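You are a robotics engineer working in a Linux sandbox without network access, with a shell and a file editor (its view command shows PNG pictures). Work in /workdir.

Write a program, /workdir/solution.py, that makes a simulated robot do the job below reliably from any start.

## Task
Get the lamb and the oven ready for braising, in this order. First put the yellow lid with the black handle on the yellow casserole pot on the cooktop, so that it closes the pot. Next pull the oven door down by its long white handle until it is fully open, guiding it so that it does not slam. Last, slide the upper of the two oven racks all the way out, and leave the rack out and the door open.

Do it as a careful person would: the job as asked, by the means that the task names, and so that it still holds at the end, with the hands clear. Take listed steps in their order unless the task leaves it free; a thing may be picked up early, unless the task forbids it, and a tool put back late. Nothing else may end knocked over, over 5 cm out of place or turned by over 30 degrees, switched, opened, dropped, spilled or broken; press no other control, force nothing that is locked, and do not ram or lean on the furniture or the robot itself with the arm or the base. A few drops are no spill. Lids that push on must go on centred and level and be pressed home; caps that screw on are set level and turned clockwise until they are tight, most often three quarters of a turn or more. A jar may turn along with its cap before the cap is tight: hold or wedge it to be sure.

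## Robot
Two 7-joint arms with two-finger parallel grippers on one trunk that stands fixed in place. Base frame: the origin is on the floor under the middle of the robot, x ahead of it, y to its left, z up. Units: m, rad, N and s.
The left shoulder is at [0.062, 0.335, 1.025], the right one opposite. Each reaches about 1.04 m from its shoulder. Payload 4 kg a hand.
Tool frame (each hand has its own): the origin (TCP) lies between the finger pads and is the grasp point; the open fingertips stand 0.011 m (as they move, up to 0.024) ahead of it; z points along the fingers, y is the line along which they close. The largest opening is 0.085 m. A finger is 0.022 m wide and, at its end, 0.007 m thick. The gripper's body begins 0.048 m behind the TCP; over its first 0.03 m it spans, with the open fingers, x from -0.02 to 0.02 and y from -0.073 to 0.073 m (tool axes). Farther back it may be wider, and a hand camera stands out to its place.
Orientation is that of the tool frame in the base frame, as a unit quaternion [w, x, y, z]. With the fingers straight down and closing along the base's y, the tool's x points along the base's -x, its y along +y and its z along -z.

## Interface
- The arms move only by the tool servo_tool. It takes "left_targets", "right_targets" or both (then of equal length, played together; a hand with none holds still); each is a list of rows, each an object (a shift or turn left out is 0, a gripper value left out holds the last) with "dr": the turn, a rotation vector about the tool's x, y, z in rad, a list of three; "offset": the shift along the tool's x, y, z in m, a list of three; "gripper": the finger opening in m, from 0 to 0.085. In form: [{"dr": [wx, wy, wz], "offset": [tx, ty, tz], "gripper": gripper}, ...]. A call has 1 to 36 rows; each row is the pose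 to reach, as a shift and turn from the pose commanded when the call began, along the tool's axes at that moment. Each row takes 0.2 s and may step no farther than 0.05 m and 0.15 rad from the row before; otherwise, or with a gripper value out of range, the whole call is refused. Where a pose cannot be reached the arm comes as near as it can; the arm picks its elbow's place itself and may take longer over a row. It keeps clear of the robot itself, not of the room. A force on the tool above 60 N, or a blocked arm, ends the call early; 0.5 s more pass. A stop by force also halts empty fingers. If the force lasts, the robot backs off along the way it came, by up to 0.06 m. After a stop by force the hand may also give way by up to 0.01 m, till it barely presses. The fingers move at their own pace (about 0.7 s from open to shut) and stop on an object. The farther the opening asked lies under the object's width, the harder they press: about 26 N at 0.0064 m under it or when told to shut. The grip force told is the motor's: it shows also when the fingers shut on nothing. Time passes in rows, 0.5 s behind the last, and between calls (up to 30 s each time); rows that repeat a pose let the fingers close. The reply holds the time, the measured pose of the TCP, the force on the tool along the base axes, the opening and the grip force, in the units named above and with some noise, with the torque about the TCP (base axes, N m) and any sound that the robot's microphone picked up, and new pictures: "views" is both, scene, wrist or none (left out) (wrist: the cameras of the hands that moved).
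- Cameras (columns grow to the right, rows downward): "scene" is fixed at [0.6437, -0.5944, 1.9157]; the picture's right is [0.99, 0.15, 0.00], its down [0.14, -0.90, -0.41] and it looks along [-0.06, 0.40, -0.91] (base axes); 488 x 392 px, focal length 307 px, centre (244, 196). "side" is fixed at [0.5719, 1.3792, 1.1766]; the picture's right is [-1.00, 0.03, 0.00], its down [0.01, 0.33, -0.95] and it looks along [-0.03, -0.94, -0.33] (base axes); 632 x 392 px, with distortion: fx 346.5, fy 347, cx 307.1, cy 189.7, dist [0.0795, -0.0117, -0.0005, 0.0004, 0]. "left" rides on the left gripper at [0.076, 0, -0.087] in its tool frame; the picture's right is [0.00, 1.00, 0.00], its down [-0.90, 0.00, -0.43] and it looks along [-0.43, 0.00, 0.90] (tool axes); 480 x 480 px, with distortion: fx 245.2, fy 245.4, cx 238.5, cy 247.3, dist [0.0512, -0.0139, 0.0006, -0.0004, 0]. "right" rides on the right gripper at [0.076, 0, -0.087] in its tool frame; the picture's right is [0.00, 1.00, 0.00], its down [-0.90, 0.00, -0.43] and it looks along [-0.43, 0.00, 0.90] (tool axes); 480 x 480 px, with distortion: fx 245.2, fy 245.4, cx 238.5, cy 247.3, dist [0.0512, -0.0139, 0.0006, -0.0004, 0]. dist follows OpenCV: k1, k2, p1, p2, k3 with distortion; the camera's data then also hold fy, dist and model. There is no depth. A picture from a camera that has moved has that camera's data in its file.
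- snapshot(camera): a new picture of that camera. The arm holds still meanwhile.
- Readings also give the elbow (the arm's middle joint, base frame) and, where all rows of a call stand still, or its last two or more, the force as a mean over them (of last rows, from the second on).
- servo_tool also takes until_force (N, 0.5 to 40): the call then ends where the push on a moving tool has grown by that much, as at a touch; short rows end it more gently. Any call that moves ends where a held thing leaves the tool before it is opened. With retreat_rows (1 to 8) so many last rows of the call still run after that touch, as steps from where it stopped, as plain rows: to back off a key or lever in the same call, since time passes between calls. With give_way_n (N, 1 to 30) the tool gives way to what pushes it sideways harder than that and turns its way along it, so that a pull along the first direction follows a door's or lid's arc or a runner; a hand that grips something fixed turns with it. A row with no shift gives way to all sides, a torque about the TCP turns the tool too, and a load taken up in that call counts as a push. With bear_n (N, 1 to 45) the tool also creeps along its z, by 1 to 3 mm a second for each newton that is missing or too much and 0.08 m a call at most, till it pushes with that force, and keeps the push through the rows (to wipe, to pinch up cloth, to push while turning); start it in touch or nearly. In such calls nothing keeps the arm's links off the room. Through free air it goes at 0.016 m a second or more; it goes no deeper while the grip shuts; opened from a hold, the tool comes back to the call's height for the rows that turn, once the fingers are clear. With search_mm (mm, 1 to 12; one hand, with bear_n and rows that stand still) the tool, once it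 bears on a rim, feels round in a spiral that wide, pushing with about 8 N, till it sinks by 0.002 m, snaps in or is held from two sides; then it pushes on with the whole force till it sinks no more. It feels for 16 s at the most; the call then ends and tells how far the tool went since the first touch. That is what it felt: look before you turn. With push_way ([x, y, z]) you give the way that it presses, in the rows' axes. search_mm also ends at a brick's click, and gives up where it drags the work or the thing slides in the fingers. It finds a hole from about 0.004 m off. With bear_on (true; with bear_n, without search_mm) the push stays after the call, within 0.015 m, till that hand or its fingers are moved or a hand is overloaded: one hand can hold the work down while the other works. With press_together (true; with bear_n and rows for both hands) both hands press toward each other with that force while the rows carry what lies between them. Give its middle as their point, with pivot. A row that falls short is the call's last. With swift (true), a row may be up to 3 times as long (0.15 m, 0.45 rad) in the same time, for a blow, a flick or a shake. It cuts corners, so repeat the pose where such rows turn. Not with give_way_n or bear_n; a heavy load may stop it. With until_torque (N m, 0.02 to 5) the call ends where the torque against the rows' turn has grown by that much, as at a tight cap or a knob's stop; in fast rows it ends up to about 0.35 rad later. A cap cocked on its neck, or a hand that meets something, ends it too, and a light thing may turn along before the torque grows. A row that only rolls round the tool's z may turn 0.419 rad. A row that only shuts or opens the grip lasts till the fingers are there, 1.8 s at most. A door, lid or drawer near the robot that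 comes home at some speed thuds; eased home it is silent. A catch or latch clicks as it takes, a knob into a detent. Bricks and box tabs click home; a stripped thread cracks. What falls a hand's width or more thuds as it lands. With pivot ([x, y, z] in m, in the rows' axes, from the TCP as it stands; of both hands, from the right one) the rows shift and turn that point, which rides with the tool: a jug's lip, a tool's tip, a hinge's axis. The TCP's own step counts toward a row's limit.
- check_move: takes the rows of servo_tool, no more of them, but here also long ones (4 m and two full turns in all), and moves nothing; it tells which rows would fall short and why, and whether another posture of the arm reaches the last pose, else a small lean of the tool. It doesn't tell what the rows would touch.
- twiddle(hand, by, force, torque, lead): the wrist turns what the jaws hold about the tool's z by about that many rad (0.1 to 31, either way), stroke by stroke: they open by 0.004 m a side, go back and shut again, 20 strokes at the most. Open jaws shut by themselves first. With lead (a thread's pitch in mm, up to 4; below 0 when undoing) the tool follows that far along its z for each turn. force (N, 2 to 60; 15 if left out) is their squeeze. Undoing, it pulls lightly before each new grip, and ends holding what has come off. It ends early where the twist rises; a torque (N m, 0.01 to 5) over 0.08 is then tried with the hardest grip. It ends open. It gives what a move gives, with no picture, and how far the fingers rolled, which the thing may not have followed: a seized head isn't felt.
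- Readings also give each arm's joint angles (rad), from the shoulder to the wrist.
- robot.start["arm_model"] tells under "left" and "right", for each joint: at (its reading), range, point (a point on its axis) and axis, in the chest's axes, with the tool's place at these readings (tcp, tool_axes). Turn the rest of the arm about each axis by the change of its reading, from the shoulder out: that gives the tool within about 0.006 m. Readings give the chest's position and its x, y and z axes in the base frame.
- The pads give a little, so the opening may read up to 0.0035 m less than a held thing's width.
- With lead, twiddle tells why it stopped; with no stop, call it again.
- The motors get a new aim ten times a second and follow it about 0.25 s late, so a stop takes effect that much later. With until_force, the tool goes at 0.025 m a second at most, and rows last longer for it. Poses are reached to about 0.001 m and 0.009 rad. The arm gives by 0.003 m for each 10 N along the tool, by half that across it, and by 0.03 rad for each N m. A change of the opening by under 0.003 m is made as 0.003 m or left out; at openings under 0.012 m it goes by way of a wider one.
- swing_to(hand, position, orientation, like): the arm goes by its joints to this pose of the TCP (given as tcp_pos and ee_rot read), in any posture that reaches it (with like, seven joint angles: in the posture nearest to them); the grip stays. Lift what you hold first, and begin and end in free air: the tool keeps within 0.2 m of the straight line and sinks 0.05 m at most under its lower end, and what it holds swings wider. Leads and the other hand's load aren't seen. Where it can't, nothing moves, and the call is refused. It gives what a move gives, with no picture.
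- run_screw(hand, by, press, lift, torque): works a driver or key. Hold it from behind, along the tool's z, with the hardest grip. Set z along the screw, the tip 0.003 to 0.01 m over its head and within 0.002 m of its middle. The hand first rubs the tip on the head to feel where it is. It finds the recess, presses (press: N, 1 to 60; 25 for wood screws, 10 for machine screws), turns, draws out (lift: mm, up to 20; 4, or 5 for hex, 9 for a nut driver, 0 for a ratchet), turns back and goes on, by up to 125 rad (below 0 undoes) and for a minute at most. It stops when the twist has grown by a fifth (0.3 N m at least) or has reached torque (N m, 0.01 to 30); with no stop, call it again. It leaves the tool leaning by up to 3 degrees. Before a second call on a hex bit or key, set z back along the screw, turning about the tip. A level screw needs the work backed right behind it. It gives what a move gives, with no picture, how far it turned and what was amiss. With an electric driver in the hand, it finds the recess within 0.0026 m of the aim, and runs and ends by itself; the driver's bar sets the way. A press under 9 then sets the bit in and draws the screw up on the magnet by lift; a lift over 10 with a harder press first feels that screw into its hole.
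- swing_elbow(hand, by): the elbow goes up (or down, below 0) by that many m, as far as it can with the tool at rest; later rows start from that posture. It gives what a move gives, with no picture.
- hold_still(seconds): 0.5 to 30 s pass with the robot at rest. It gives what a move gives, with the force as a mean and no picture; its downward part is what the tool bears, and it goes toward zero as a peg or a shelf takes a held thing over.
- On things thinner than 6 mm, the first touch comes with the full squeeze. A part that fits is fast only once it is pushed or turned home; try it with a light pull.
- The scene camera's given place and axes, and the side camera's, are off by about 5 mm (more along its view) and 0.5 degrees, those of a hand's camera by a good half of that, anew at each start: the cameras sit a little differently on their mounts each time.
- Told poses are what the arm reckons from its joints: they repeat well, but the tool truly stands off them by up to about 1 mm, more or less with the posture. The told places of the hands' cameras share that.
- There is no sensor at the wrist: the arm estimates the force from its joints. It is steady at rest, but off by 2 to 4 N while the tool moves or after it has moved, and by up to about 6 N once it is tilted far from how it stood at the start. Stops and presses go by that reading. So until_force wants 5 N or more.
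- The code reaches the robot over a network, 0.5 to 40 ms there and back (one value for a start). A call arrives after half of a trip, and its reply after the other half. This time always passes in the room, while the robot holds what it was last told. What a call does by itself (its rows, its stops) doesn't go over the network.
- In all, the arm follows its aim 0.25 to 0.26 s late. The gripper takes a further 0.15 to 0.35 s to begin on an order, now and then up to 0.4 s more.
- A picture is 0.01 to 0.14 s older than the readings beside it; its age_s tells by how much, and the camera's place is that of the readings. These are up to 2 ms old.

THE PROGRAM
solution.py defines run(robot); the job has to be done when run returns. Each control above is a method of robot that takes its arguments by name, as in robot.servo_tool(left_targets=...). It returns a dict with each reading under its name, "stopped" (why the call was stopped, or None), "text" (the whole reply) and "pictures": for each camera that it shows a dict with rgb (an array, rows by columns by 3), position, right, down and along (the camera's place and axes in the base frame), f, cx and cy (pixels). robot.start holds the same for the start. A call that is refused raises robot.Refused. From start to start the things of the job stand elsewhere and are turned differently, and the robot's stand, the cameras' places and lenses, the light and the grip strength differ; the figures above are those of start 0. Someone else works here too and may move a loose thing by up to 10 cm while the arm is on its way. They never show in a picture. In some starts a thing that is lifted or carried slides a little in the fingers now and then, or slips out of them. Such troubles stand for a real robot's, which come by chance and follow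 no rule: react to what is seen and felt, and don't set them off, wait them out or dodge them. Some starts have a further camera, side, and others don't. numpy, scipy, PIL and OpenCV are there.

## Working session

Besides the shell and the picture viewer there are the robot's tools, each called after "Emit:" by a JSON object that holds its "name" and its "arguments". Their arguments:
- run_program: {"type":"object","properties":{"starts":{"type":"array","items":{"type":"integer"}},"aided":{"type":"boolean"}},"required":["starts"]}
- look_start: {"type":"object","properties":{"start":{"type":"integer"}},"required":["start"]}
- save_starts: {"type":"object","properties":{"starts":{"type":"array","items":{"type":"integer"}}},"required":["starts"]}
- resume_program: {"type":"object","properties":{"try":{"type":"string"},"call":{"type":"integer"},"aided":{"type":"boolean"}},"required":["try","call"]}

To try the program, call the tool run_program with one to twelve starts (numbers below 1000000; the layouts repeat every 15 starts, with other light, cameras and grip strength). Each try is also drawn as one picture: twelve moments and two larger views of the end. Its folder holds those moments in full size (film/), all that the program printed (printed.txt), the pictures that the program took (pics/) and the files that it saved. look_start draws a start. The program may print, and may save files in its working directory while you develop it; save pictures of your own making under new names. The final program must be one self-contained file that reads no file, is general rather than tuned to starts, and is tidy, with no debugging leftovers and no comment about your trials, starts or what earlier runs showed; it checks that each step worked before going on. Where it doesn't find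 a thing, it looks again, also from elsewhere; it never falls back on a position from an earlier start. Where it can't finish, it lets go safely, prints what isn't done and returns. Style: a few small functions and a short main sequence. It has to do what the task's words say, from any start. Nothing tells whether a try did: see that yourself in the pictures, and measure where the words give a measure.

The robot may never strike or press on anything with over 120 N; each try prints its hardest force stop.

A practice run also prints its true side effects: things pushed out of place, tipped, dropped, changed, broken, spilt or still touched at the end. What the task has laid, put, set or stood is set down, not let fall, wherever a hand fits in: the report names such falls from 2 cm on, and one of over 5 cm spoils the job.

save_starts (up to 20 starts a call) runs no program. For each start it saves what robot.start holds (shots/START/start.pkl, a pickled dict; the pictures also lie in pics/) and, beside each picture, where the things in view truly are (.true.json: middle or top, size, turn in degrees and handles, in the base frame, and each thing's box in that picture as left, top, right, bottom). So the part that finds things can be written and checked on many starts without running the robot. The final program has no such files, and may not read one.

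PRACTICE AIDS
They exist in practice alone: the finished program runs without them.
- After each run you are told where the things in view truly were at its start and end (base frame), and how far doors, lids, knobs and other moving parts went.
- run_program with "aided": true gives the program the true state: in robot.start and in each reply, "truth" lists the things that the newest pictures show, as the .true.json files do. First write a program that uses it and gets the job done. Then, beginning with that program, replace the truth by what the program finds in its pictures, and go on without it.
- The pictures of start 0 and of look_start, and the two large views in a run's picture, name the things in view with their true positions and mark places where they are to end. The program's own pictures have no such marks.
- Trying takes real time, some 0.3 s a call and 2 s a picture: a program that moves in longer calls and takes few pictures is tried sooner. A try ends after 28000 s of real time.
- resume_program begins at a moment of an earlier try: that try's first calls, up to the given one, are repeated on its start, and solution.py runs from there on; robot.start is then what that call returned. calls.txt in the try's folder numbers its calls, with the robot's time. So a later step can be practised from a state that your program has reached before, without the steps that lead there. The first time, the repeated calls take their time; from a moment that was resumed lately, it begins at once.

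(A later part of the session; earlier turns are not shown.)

View /workdir/dev/m_scene.png

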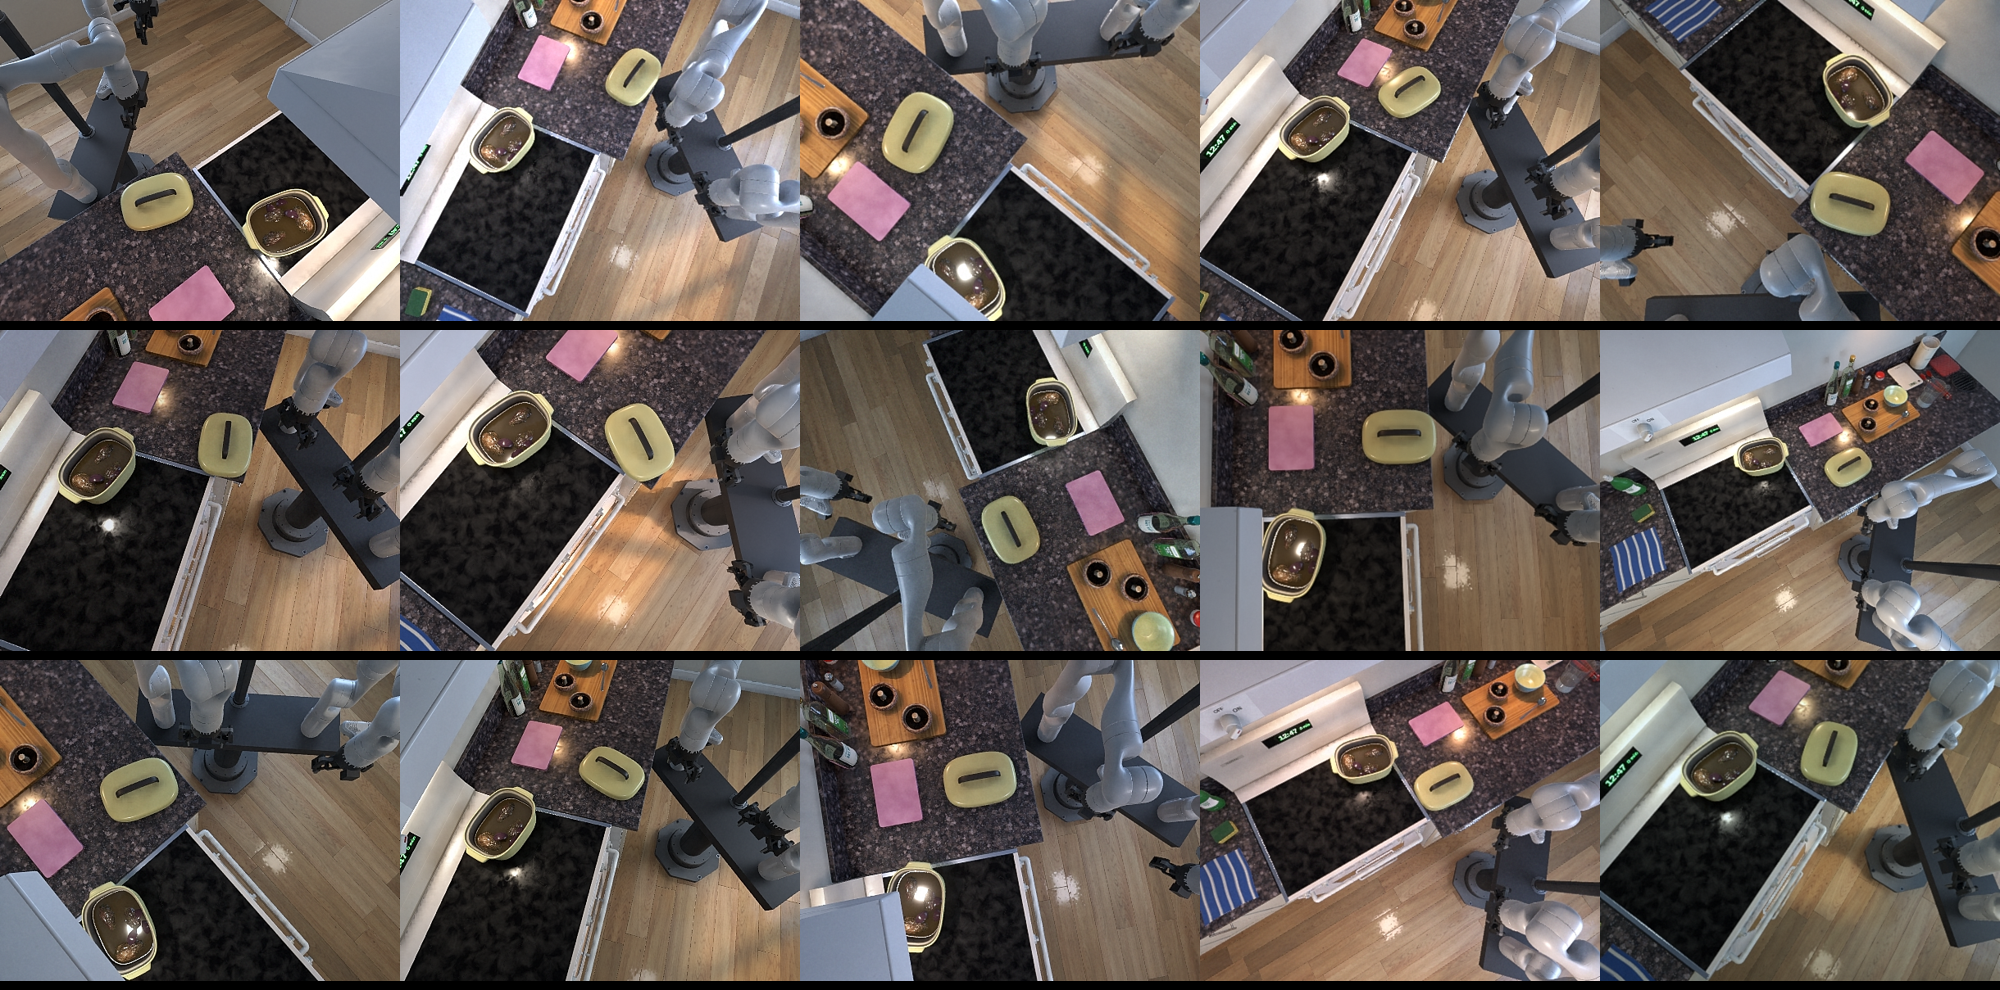

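View /workdir/dev/m_side.png

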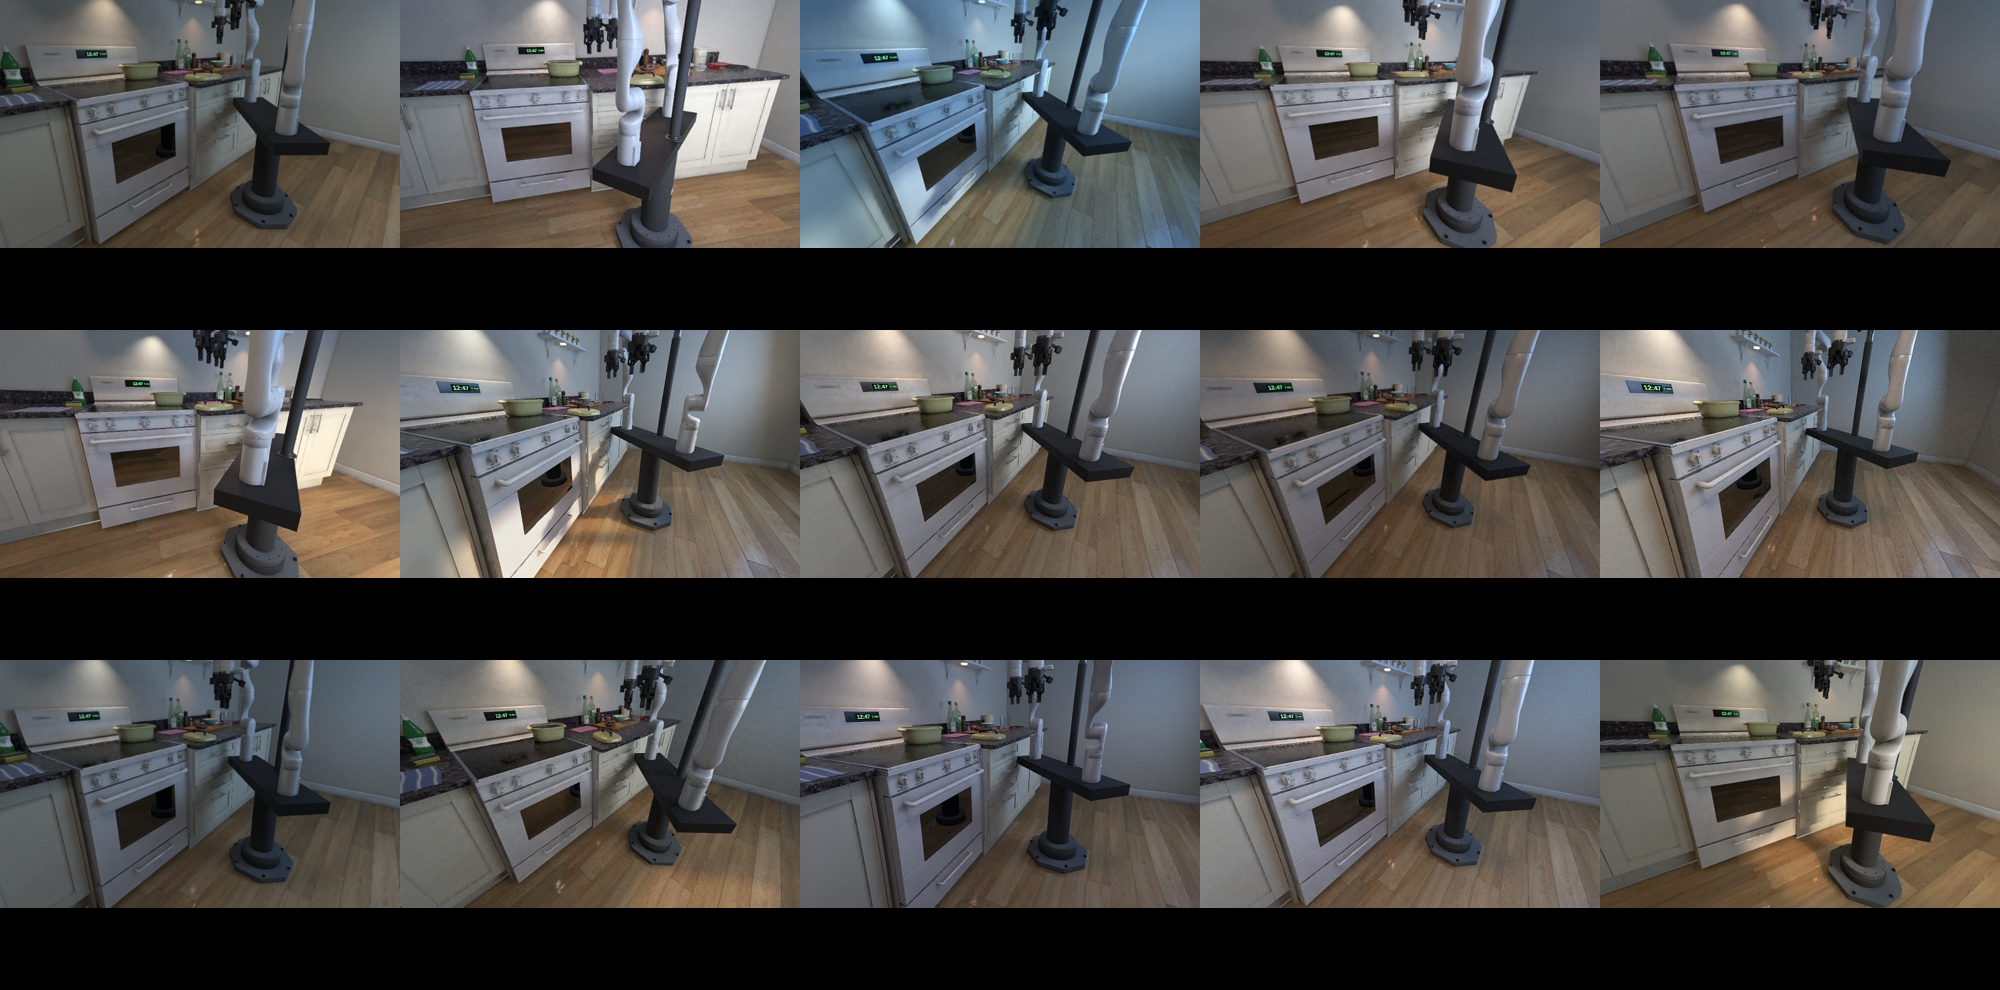

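```bash
cd /workdir; python3 - <<'E'
from PIL import Image
W=Image.new('RGB',(1800,1300))
W.paste(Image.open('shots/3/pics/000_side.png').crop((100,60,400,360)).resize((900,900),Image.LANCZOS),(0,0))
W.paste(Image.open('shots/6/pics/000_side.png').crop((100,80,400,380)).resize((900,900),Image.LANCZOS),(900,0))
W.paste(Image.open('shots/6/pics/000_scene.png').crop((60,60,360,193)).resize((900,400),Image.LANCZOS),(0,900))
W.paste(Image.open('shots/6/pics/000_side.png').crop((150,90,330,170)).resize((900,400),Image.LANCZOS),(900,900))
W.save('dev/a.png')
E
```

```text
(no output)
```

View /workdir/dev/a.png

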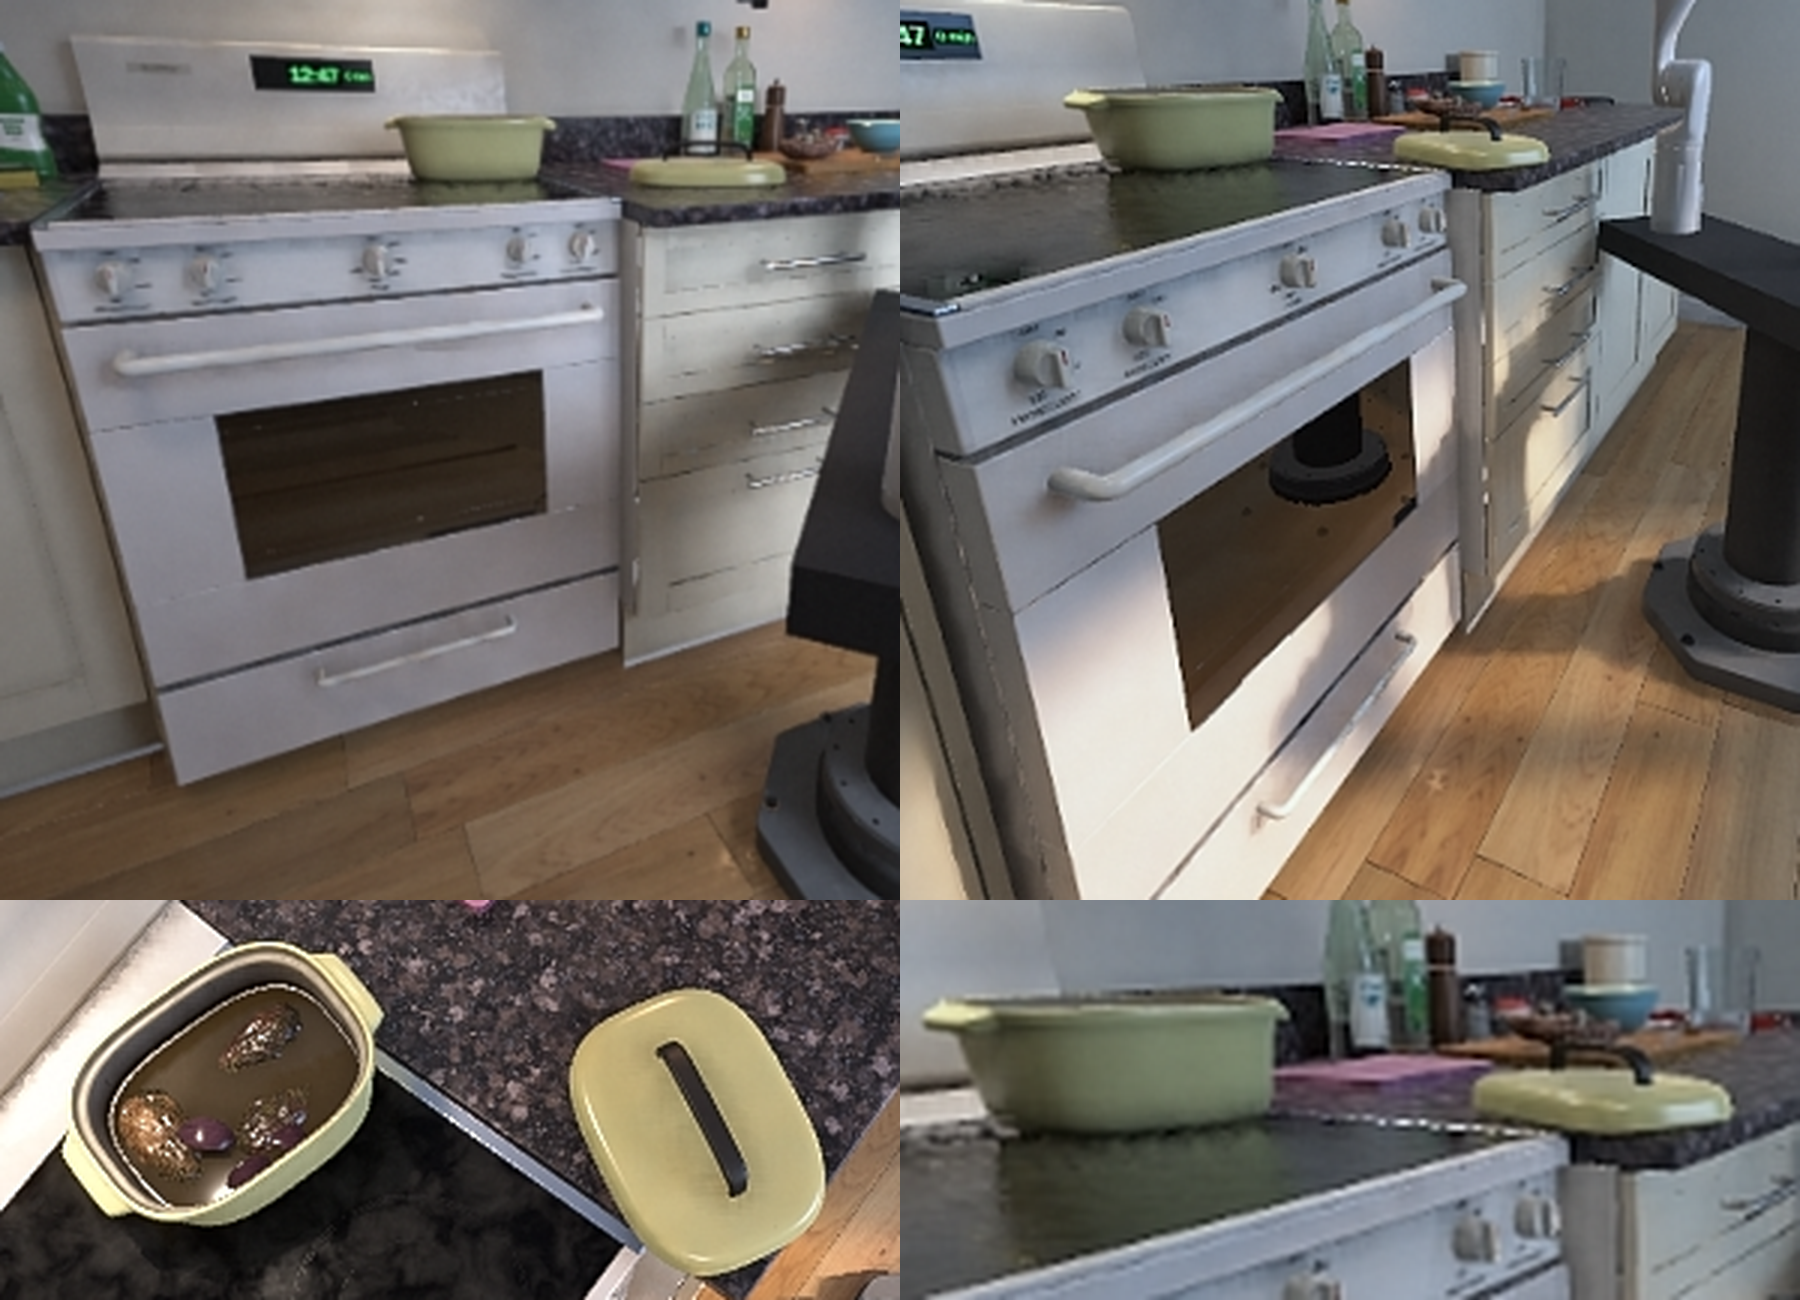

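```bash
cd /workdir; cat > dev/kin.py <<'E'
import numpy as np, pickle
from scipy.spatial.transform import Rotation as Rot
def unit(v): v=np.asarray(v,float); return v/np.linalg.norm(v)
def rot(axis,a):
    x,y,z=axis; K=np.array([[0,-z,y],[z,0,-x],[-y,x,0]]); return np.eye(3)+np.sin(a)*K+(1-np.cos(a))*K@K
def frame(z,x):
    z=unit(z); x=unit(x-z*np.dot(x,z)); return np.column_stack([x,np.cross(z,x),z])
class Arm:
    def __init__(s,start,hand):
        m=start['arm_model'][hand]; C=np.array(start['chest axes']).T; c=np.array(start['chest position'])
        s.q0=np.array(m['at']); s.ax=np.array([unit(C@a) for a in np.array(m['axis'])]); s.pt=np.array(m['point'])@C.T+c
        s.lo,s.hi=np.array(m['range']).T; s.p0=C@m['tcp']+c
        s.R0=Rot.from_matrix(C@np.array(m['tool_axes']).T).as_matrix()
    def fk(s,q):
        R=np.eye(3);t=np.zeros(3);A=[];P=[]
        for a,p,d in zip(s.ax,s.pt,q-s.q0):
            A.append(R@a);P.append(R@p+t); r=rot(a,d); t=t+R@(p-r@p); R=R@r
        return R@s.p0+t,R@s.R0,np.array(A),np.array(P)
    def ik(s,p,R,q,margin=0.03,it=80):
        q=np.array(q,float)
        for i in range(it):
            pp,RR,A,P=s.fk(q)
            e=np.r_[p-pp,0.3*Rot.from_matrix(R@RR.T).as_rotvec()]
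            if np.linalg.norm(e)<2e-4: break
            J=np.vstack([np.cross(A,pp-P).T,0.3*A.T])
            for k in range(3):
                dq=J.T@np.linalg.solve(J@J.T+1e-4*np.eye(6)*(1+100*np.linalg.norm(e)),e)
                bad=((q<=s.lo+margin+1e-9)&(dq<0))|((q>=s.hi-margin-1e-9)&(dq>0))
                if not bad.any(): break
                J[:,bad]=0
            dq*=min(1,0.4/np.abs(dq).max()) if np.abs(dq).max()>0 else 1
            q=np.clip(q+dq,s.lo+margin,s.hi-margin)
        return q,np.linalg.norm(e)
    def solve(s,p,R,n=20,seed=0,margin=0.03):
        rng=np.random.default_rng(seed);out=[]
        for i in range(n):
            q,e=s.ik(p,R,rng.uniform(s.lo,s.hi)*0.8 if i else s.q0,margin)
            if e<1e-3: out.append(q)
        return out
def load(n): return pickle.load(open(f'/workdir/shots/{n}/start.pkl','rb'))
E
cat > dev/k1.py <<'E'
import sys; sys.path.insert(0,'/workdir/dev')
from kin import *
np.set_printoptions(precision=3,suppress=True,linewidth=200)
s=load(0); L=Arm(s,'left'); Rr=Arm(s,'right')
print(L.fk(np.zeros(7))); print(Rr.fk(np.zeros(7)))
s1=load(4); print(L.fk(np.array(s1['left_joint angles']))[:2], s1['left_tcp_pos'])
n=unit([-1,1,0]);a=unit([1,1,0]);up=np.array([0,0,1.])
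for piv in ([0.824,0.067,0.239],[0.859,0.103,0.239]):
  for sa in (-0.2,-0.1,0,0.1,0.2):
    row=[]
    for th in (0,30,60,70,75,80,84,88):
        t=np.radians(th); u=up*np.cos(t)+n*np.sin(t); w=n*np.cos(t)-up*np.sin(t)
        p=piv+0.506*u+0.056*w+sa*a
        best=None
        for ph in range(95,-1,-5):
            f=np.radians(ph); z=-up*np.cos(f)-n*np.sin(f)
            if any(L.solve(p,frame(z,sg*a),n=4) for sg in (1,-1)): best=ph;break
        row.append(best)
    print(piv,sa,row)
E
time python3 dev/k1.py
```

```text
(array([0.06 , 0.329, 2.069]), array([[-1., -0.,  0.],
       [ 0., -1.,  0.],
       [ 0.,  0.,  1.]]), array([[ 0.,  0., -1.],
       [-0.,  1.,  0.],
       [-0.,  0.,  1.],
       [ 0.,  1., -0.],
       [ 0.,  0.,  1.],
       [ 0.,  1., -0.],
       [ 0.,  0.,  1.]]), array([[0.06 , 0.33 , 0.896],
       [0.06 , 0.335, 1.025],
       [0.06 , 0.342, 1.235],
       [0.06 , 0.335, 1.446],
       [0.06 , 0.329, 1.654],
       [0.06 , 0.329, 1.76 ],
       [0.06 , 0.329, 1.927]]))
(array([ 0.06 , -0.329,  2.069]), array([[-1.,  0.,  0.],
       [-0., -1.,  0.],
       [ 0.,  0.,  1.]]), array([[ 0.,  0.,  1.],
       [ 0.,  1.,  0.],
       [-0.,  0., -1.],
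       [ 0.,  1., -0.],
       [-0., -0., -1.],
       [-0.,  1., -0.],
       [-0., -0., -1.]]), array([[ 0.06 , -0.33 ,  0.896],
       [ 0.06 , -0.335,  1.025],
       [ 0.06 , -0.342,  1.235],
       [ 0.06 , -0.335,  1.446],
       [ 0.06 , -0.329,  1.654],
       [ 0.06 , -0.329,  1.76 ],
       [ 0.06 , -0.329,  1.927]]))
(array([0.389, 0.245, 1.184]), array([[-1.   ,  0.002,  0.002],
       [ 0.002,  1.   ,  0.   ],
       [-0.002,  0.   , -1.   ]])) [0.3889, 0.2452, 1.1833]
[0.824, 0.067, 0.239] -0.2 [95, 95, 70, 50, 40, 30, 20, 10]
[0.824, 0.067, 0.239] -0.1 [95, 95, 80, 65, 55, 45, 35, 20]
[0.824, 0.067, 0.239] 0 [95, 95, 80, 65, 55, 45, 40, 25]
[0.824, 0.067, 0.239] 0.1 [95, 95, 80, 60, 55, 40, 30, 15]
[0.824, 0.067, 0.239] 0.2 [95, 95, 65, 50, 40, 20, None, None]
[0.859, 0.103, 0.239] -0.2 [95, 95, 75, 60, 50, 40, 30, 15]
[0.859, 0.103, 0.239] -0.1 [95, 95, 80, 65, 55, 45, 35, 25]
[0.859, 0.103, 0.239] 0 [95, 95, 80, 65, 55, 45, 35, 25]
[0.859, 0.103, 0.239] 0.1 [95, 95, 75, 55, 50, 35, 20, None]
[0.859, 0.103, 0.239] 0.2 [75, 95, 55, 35, None, None, None, None]
real	2m15.576s
user	2m15.525s
sys	0m0.120s
```

```bash
cd /workdir; cat > dev/base.py <<'E'
import numpy as np, pickle, time
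from scipy.spatial.transform import Rotation as Rot
np.set_printoptions(precision=4,suppress=True,linewidth=200)
UP=np.array([0,0,1.])
def unit(v): v=np.asarray(v,float); return v/np.linalg.norm(v)
def rot(axis,a):
    x,y,z=axis; K=np.array([[0,-z,y],[z,0,-x],[-y,x,0]]); return np.eye(3)+np.sin(a)*K+(1-np.cos(a))*K@K
def frame(z,x):
    z=unit(z); x=unit(x-z*np.dot(x,z)); return np.column_stack([x,np.cross(z,x),z])
def q2R(q): return Rot.from_quat(q,scalar_first=True).as_matrix()
def R2q(R): return Rot.from_matrix(R).as_quat(scalar_first=True).tolist()
def rv(R): return Rot.from_matrix(R).as_rotvec()
CAMP=np.array([0.076,0,-0.087]); CAMR=np.array([[0,1,0],[-0.9023,0,-0.4312],[-0.4312,0,0.9023]]).T
def lookpose(eye,target,xhint):
    al=unit(np.array(target)-eye); dn=unit(-np.array(xhint)+al*np.dot(xhint,al)); rt=np.cross(dn,al)
    R=np.column_stack([rt,dn,al])@CAMR.T; R=Rot.from_matrix(R).as_matrix()
    return eye-R@CAMP,R
SHOTS=[]
class Hand:
    def __init__(s,robot,name):
        s.robot=robot;s.name=name;s.take(robot.start); s.cp,s.cR=s.p,s.R
    def take(s,r):
        n=s.name; s.r=r; s.p=np.array(r[n+'_tcp_pos']); s.R=q2R(r[n+'_ee_rot']); s.q=np.array(r[n+'_joint angles'])
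        s.F=np.array(r[n+'_contact_force']); s.T=np.array(r[n+'_torque']); s.op=r[n+'_opening']
        return r
    def log(s,tag=''):
        print(f'{tag} t={s.r["time_s"]} p={s.p} z={s.R[:,2]} F={s.F} T={s.T} op={s.op} gf={s.r[s.name+"_grasp_force"]} q={s.q} stop={s.r["stopped"]}', [l for l in s.r['text'].split('\n') if not l.startswith(('left_','right_','chest','time_s'))])
    def rows(s,poses,grip=None,**kw):
        rows=[dict(offset=(s.cR.T@(p-s.cp)).tolist(),dr=rv(s.cR.T@R).tolist()) for p,R in poses]
        if grip is not None: rows[0]['gripper']=grip
        r=s.take(s.robot.servo_tool(**{s.name+'_targets':rows},**kw))
        if r['stopped'] or kw.get('give_way_n') or kw.get('bear_n'): s.cp,s.cR=s.p,s.R
        else: s.cp,s.cR=poses[-1]
        return r
    def move(s,p,R=None,step=0.04,ang=0.12,grip=None,**kw):
        R=s.cR if R is None else R; p=np.array(p,float); w=rv(s.cR.T@R)
        n=int(max(1,np.ceil(np.linalg.norm(p-s.cp)/step),np.ceil(np.linalg.norm(w)/ang)))
        poses=[(s.cp+(p-s.cp)*k/n,s.cR@Rot.from_rotvec(w*k/n).as_matrix()) for k in range(1,n+1)]
        for i in range(0,n,36):
            r=s.rows(poses[i:i+36],grip,**kw)
            if r['stopped']: break
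        return r
    def grip(s,g): return s.rows([(s.cp,s.cR)],g)
    def swing(s,p,R,like=None):
        kw={} if like is None else dict(like=[float(x) for x in like])
        r=s.take(s.robot.swing_to(hand=s.name,position=[float(x) for x in p],orientation=R2q(R),**kw)); s.cp,s.cR=s.p,s.R
        return r
    def snap(s,cam=None,tag=''):
        cam=cam or s.name; r=s.robot.snapshot(camera=cam)
        SHOTS.append(dict(tag=tag,cam=cam,pic=r['pictures'][cam],truth=r.get('truth'),p=s.p,R=s.R,q=s.q))
        pickle.dump(SHOTS,open('shots.pkl','wb'))
        return r
def thing(r,name):
    t=r['truth']; t=t['things'] if isinstance(t,dict) else t
    return next((x for x in t if x['name']==name),None)
E
cat > dev/e1.py <<'E'
def run(robot):
    print(robot.start['truth'])
    L=Hand(robot,'left');Rr=Hand(robot,'right')
    d=thing(robot.start,'oven door'); piv=np.array(d['pivot']); a=-unit(d['axis']); n=np.cross(UP,a); h=np.array(d['handles'][0])
    lid=np.array(thing(robot.start,'casserole lid')['centre']); pot=np.array(thing(robot.start,'casserole pot')['centre'])
    def view(H,eye,tgt,xh,tag):
        p,R=lookpose(np.array(eye),np.array(tgt),np.array(xh))
        try: H.swing(p,R); H.log(tag); H.snap(tag=tag)
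        except robot.Refused as e: print(tag,'refused',e)
    view(L,h+n*0.35+UP*0.35,h,UP,'door1')
    view(L,h+n*0.40+UP*0.05+a*0.05,h,UP,'door2')
    view(L,h+n*0.10+UP*0.35,h,a,'door3')
    view(L,h+n*0.10+UP*0.35+a*0.15,h+a*0.3,UP,'door4')
    view(L,h+n*0.35+UP*0.35,h,UP,'door5')
    view(Rr,lid+UP*0.33,lid,[-1,0,0],'lid1')
    view(Rr,lid+UP*0.2+n*0.22,lid,UP,'lid2')
    view(Rr,pot+UP*0.35+[-0.2,0,0],pot,UP,'pot1')
    view(Rr,pot+UP*0.25+[-0.22,-0.1,0],pot,UP,'pot2')
    view(Rr,pot+UP*0.12+[-0.3,0.1,0],pot,UP,'pot3')
E
cat dev/base.py dev/e1.py > solution.py
```

```text
(no output)
```

Emit:
{"name": "run_program", "arguments": {"starts": [0], "aided": true}}

```text
start 0: the program ran to its end; ended at 55 s after 18 calls; force stops 0; side effects: none; picture: runs/002_start0/film.png
truly, at the start (base frame, m): casserole lid middle [0.435, -0.354, 0.952], turned 27.0 degrees; casserole pot middle [0.922, -0.38, 0.97], turned -150.0 degrees; oven door middle [0.834, 0.057, 0.516], turned to -0.0 degrees (shut 0.0, open 88.0); front right burner knob middle [0.597, -0.144, 0.848], turned to 0.0 degrees (shut 0.0, open 190.0)
truly, at the end (base frame, m): casserole lid middle [0.435, -0.354, 0.952], turned 27.0 degrees; casserole pot middle [0.922, -0.38, 0.97], turned -150.0 degrees; oven door middle [0.834, 0.057, 0.516], turned to -0.0 degrees (shut 0.0, open 88.0); onion wedge middle [0.872, -0.328, 0.969], turned -1.0 degrees; lamb shank middle [0.873, -0.366, 0.952], turned -146.0 degrees; onion wedge middle [0.917, -0.302, 0.97], turned 27.0 degrees; lamb shank middle [0.909, -0.426, 0.952], turned 31.0 degrees; onion wedge middle [0.951, -0.343, 0.981], turned 167.0 degrees; front right burner knob middle [0.597, -0.144, 0.848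], turned to 0.0 degrees (shut 0.0, open 190.0); lamb shank middle [0.989, -0.338, 0.956], turned 117.0 degrees; back right burner knob middle [0.667, -0.073, 0.848], turned to 0.0 degrees (shut 0.0, open 190.0); oven dial middle [0.816, 0.075, 0.848], turned to 0.0 degrees (shut 0.0, open 240.0); top kitchen unit drawer middle [0.482, -0.561, 0.79], slid to 0.0 (shut 0.0, open 0.635); pink cutting board middle [0.636, -0.707, 0.922], turned -135.0 degrees; back left burner knob middle [0.964, 0.224, 0.848], turned to 0.0 degrees (shut 0.0, open 190.0)
truly, parts that move: oven door turns from 0 (shut) to 88 (open) degrees: -0 at the start, -0 to -0 on the way, -0 at the end; front right burner knob turns from 0 (shut) to 190 (open) degrees: 0 at the start, 0 to 0 on the way, 0 at the end; oven dial turns from 0 (shut) to 240 (open) degrees: 0 at the start, 0 to 0 on the way, 0 at the end; back right burner knob turns from 0 (shut) to 190 (open) degrees: 0 at the start, 0 to 0 on the way, 0 at the end; back left burner knob turns from 0 (shut) to 190 (open) degrees: 0 at the start, 0 to 0 on the way, 0 at the end; front left burner knob turns from 0 (shut) to 190 (open) degrees: 0 at the start, 0 to 0 on the way, 0 at the end; top kitchen unit drawer slides from 0 (shut) to 635 (open) mm: 0 at the start, 0 to 0 on the way, 0 at the end
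[{'name': 'casserole lid', 'centre': [0.435, -0.354, 0.952], 'size': [0.284, 0.208, 0.074], 'yaw': 27.0, 'tilt': 0, 'foot_top_z': [0.915, 0.988], 'handles': [[0.435, -0.354, 0.983]]}, {'name': 'casserole pot', 'centre': [0.922, -0.38, 0.97], 'size': [0.313, 0.202, 0.11], 'yaw': -150.0, 'tilt': 0, 'foot_top_z': [0.915, 1.025], 'handles': [[1.05, -0.306, 1.012], [0.795, -0.453, 1.012]]}, {'name': 'oven door', 'centre': [0.834, 0.057, 0.516], 'handles': [[0.784, 0.106, 0.745]], 'moves': 'turns', 'axis': [-0.71, -0.71, 0.0], 'pivot': [0.824, 0.067, 0.239], 'now': -0.0, 'shut_open': [0.0, 88.0]}, {'name': 'front right burner knob', 'centre': [0.597, -0.144, 0.848], 'handles': [[0.595, -0.143, 0.848]], 'moves': 'turns', 'axis': [0.71, -0.71, 0.0], 'pivot': [0.606, -0.153, 0.848], 'now': 0.0, 'shut_open': [0.0, 190.0]}]
door1 t=5.5 p=[0.5763 0.3134 0.9946] z=[ 0.6651 -0.6668 -0.3362] F=[0.9 1.2 1.7] T=[-0.12  0.06  0.01] op=0.0853 gf=0.0 q=[-1.295  0.99  -1.204  2.094 -1.203  0.293  2.471] stop=None []
door2 refused it found no way there; nothing moved
door3 t=11.1 p=[0.7128 0.1333 0.9888] z=[ 0.4791  0.1273 -0.8685] F=[-0.4 -0.2  0.5] T=[-0.11 -0.06 -0.2 ] op=0.0853 gf=0.0 q=[ 0.065  0.787 -0.775  1.211 -2.107 -1.124  1.321] stop=None []
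door4 t=13.5 p=[0.8425 0.2874 0.9813] z=[ 0.7794  0.1544 -0.6072] F=[-0.7 -0.9  0.4] T=[-0.05 -0.07  0.06] op=0.0853 gf=0.1 q=[-0.136  0.813 -0.559  1.381 -1.564 -0.599  1.627] stop=None []
door5 t=23.9 p=[0.5767 0.3129 0.9943] z=[ 0.6691 -0.6664 -0.3291] F=[1.7 0.3 0.8] T=[-0.2   0.07  0.03] op=0.0853 gf=0.1 q=[-1.258  0.92  -1.107  2.098  1.803 -0.394 -0.56 ] stop=None []
lid1 refused it found no way there; nothing moved
lid2 t=38.7 p=[ 0.323  -0.2423  1.0542] z=[ 0.6787 -0.6772 -0.2842] F=[-0.4 -0.2  0.2] T=[-0.2  -0.04 -0.2 ] op=0.0853 gf=0.0 q=[ 2.227  0.597  1.176  2.299  0.761  1.14  -2.318] stop=None []
pot1 t=44.2 p=[ 0.7507 -0.3801  1.2075] z=[ 0.821   0.0026 -0.571 ] F=[-0.5  0.5 -1.2] T=[-0.43 -0.17 -0.15] op=0.0853 gf=0.1 q=[ 2.201 -0.688  1.62   1.422  1.244  0.834 -0.7  ] stop=None []
pot2 t=47.1 p=[ 0.7523 -0.457   1.1184] z=[ 0.8507  0.3907 -0.3516] F=[-0.4  1.8  1.8] T=[-0.56  0.04 -0.29] op=0.0853 gf=0.0 q=[ 1.925 -1.265  1.36   1.557  1.22   0.567  0.042] stop=None []
pot3 t=54.5 p=[ 0.7101 -0.3098  1.0217] z=[ 0.9463 -0.3119  0.0846] F=[ 0.6 -0.2 -0.2] T=[-0.26 -0.39 -0.04] op=0.0853 gf=0.0 q=[ 2.96  -0.974  2.515  2.121 -0.414 -1.756  0.522] stop=None []
```

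```bash
cd /workdir; ls runs/002_start0 runs/002_start0/pics; cat runs/002_start0/calls.txt; cat > dev/mont.py <<'E'
import sys,pickle
from PIL import Image, ImageDraw
import numpy as np
def mont(ims,cols=3,size=640,out='/workdir/dev/a.png',tags=None):
    rows=(len(ims)+cols-1)//cols; W=Image.new('RGB',(cols*size,rows*size))
    for i,im in enumerate(ims):
        im=Image.fromarray(np.asarray(im)); k=size/max(im.size); im=im.resize((int(im.size[0]*k),int(im.size[1]*k)),Image.LANCZOS)
        if tags: ImageDraw.Draw(im).text((4,4),str(tags[i]),fill=(255,255,0))
        W.paste(im,((i%cols)*size,(i//cols)*size))
    W.save(out)
if __name__=='__main__':
    S=pickle.load(open(sys.argv[1]+'/shots.pkl','rb'))
    cols=int(sys.argv[2]) if len(sys.argv)>2 else 4
    if len(sys.argv)>3: S=[S[int(i)] for i in sys.argv[3].split(',')]
    mont([s['pic']['rgb'] for s in S],cols,1920//cols,tags=[s['tag'] for s in S])
E
python3 dev/mont.py runs/002_start0 4
```

```text
runs/002_start0:
calls.txt
film
film.png
pics
printed.txt
shots.pkl
solution.py

runs/002_start0/pics:
000_left.json
000_left.png
000_right.json
000_right.png
000_scene.json
000_scene.png
000_side.json
000_side.png
003_left.json
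003_left.png
007_left.json
007_left.png
009_left.json
009_left.png
012_left.json
012_left.png
016_right.json
016_right.png
019_right.json
019_right.png
021_right.json
021_right.png
024_right.json
024_right.png
1 5.5 s swing_to
2 5.6 s snapshot
3 11.1 s swing_to
4 11.2 s snapshot
5 13.5 s swing_to
6 13.5 s snapshot
7 23.9 s swing_to
8 24.0 s snapshot
9 38.7 s swing_to
10 38.8 s snapshot
11 44.2 s swing_to
12 44.2 s snapshot
13 47.1 s swing_to
14 47.1 s snapshot
15 54.5 s swing_to
16 54.5 s snapshot
```

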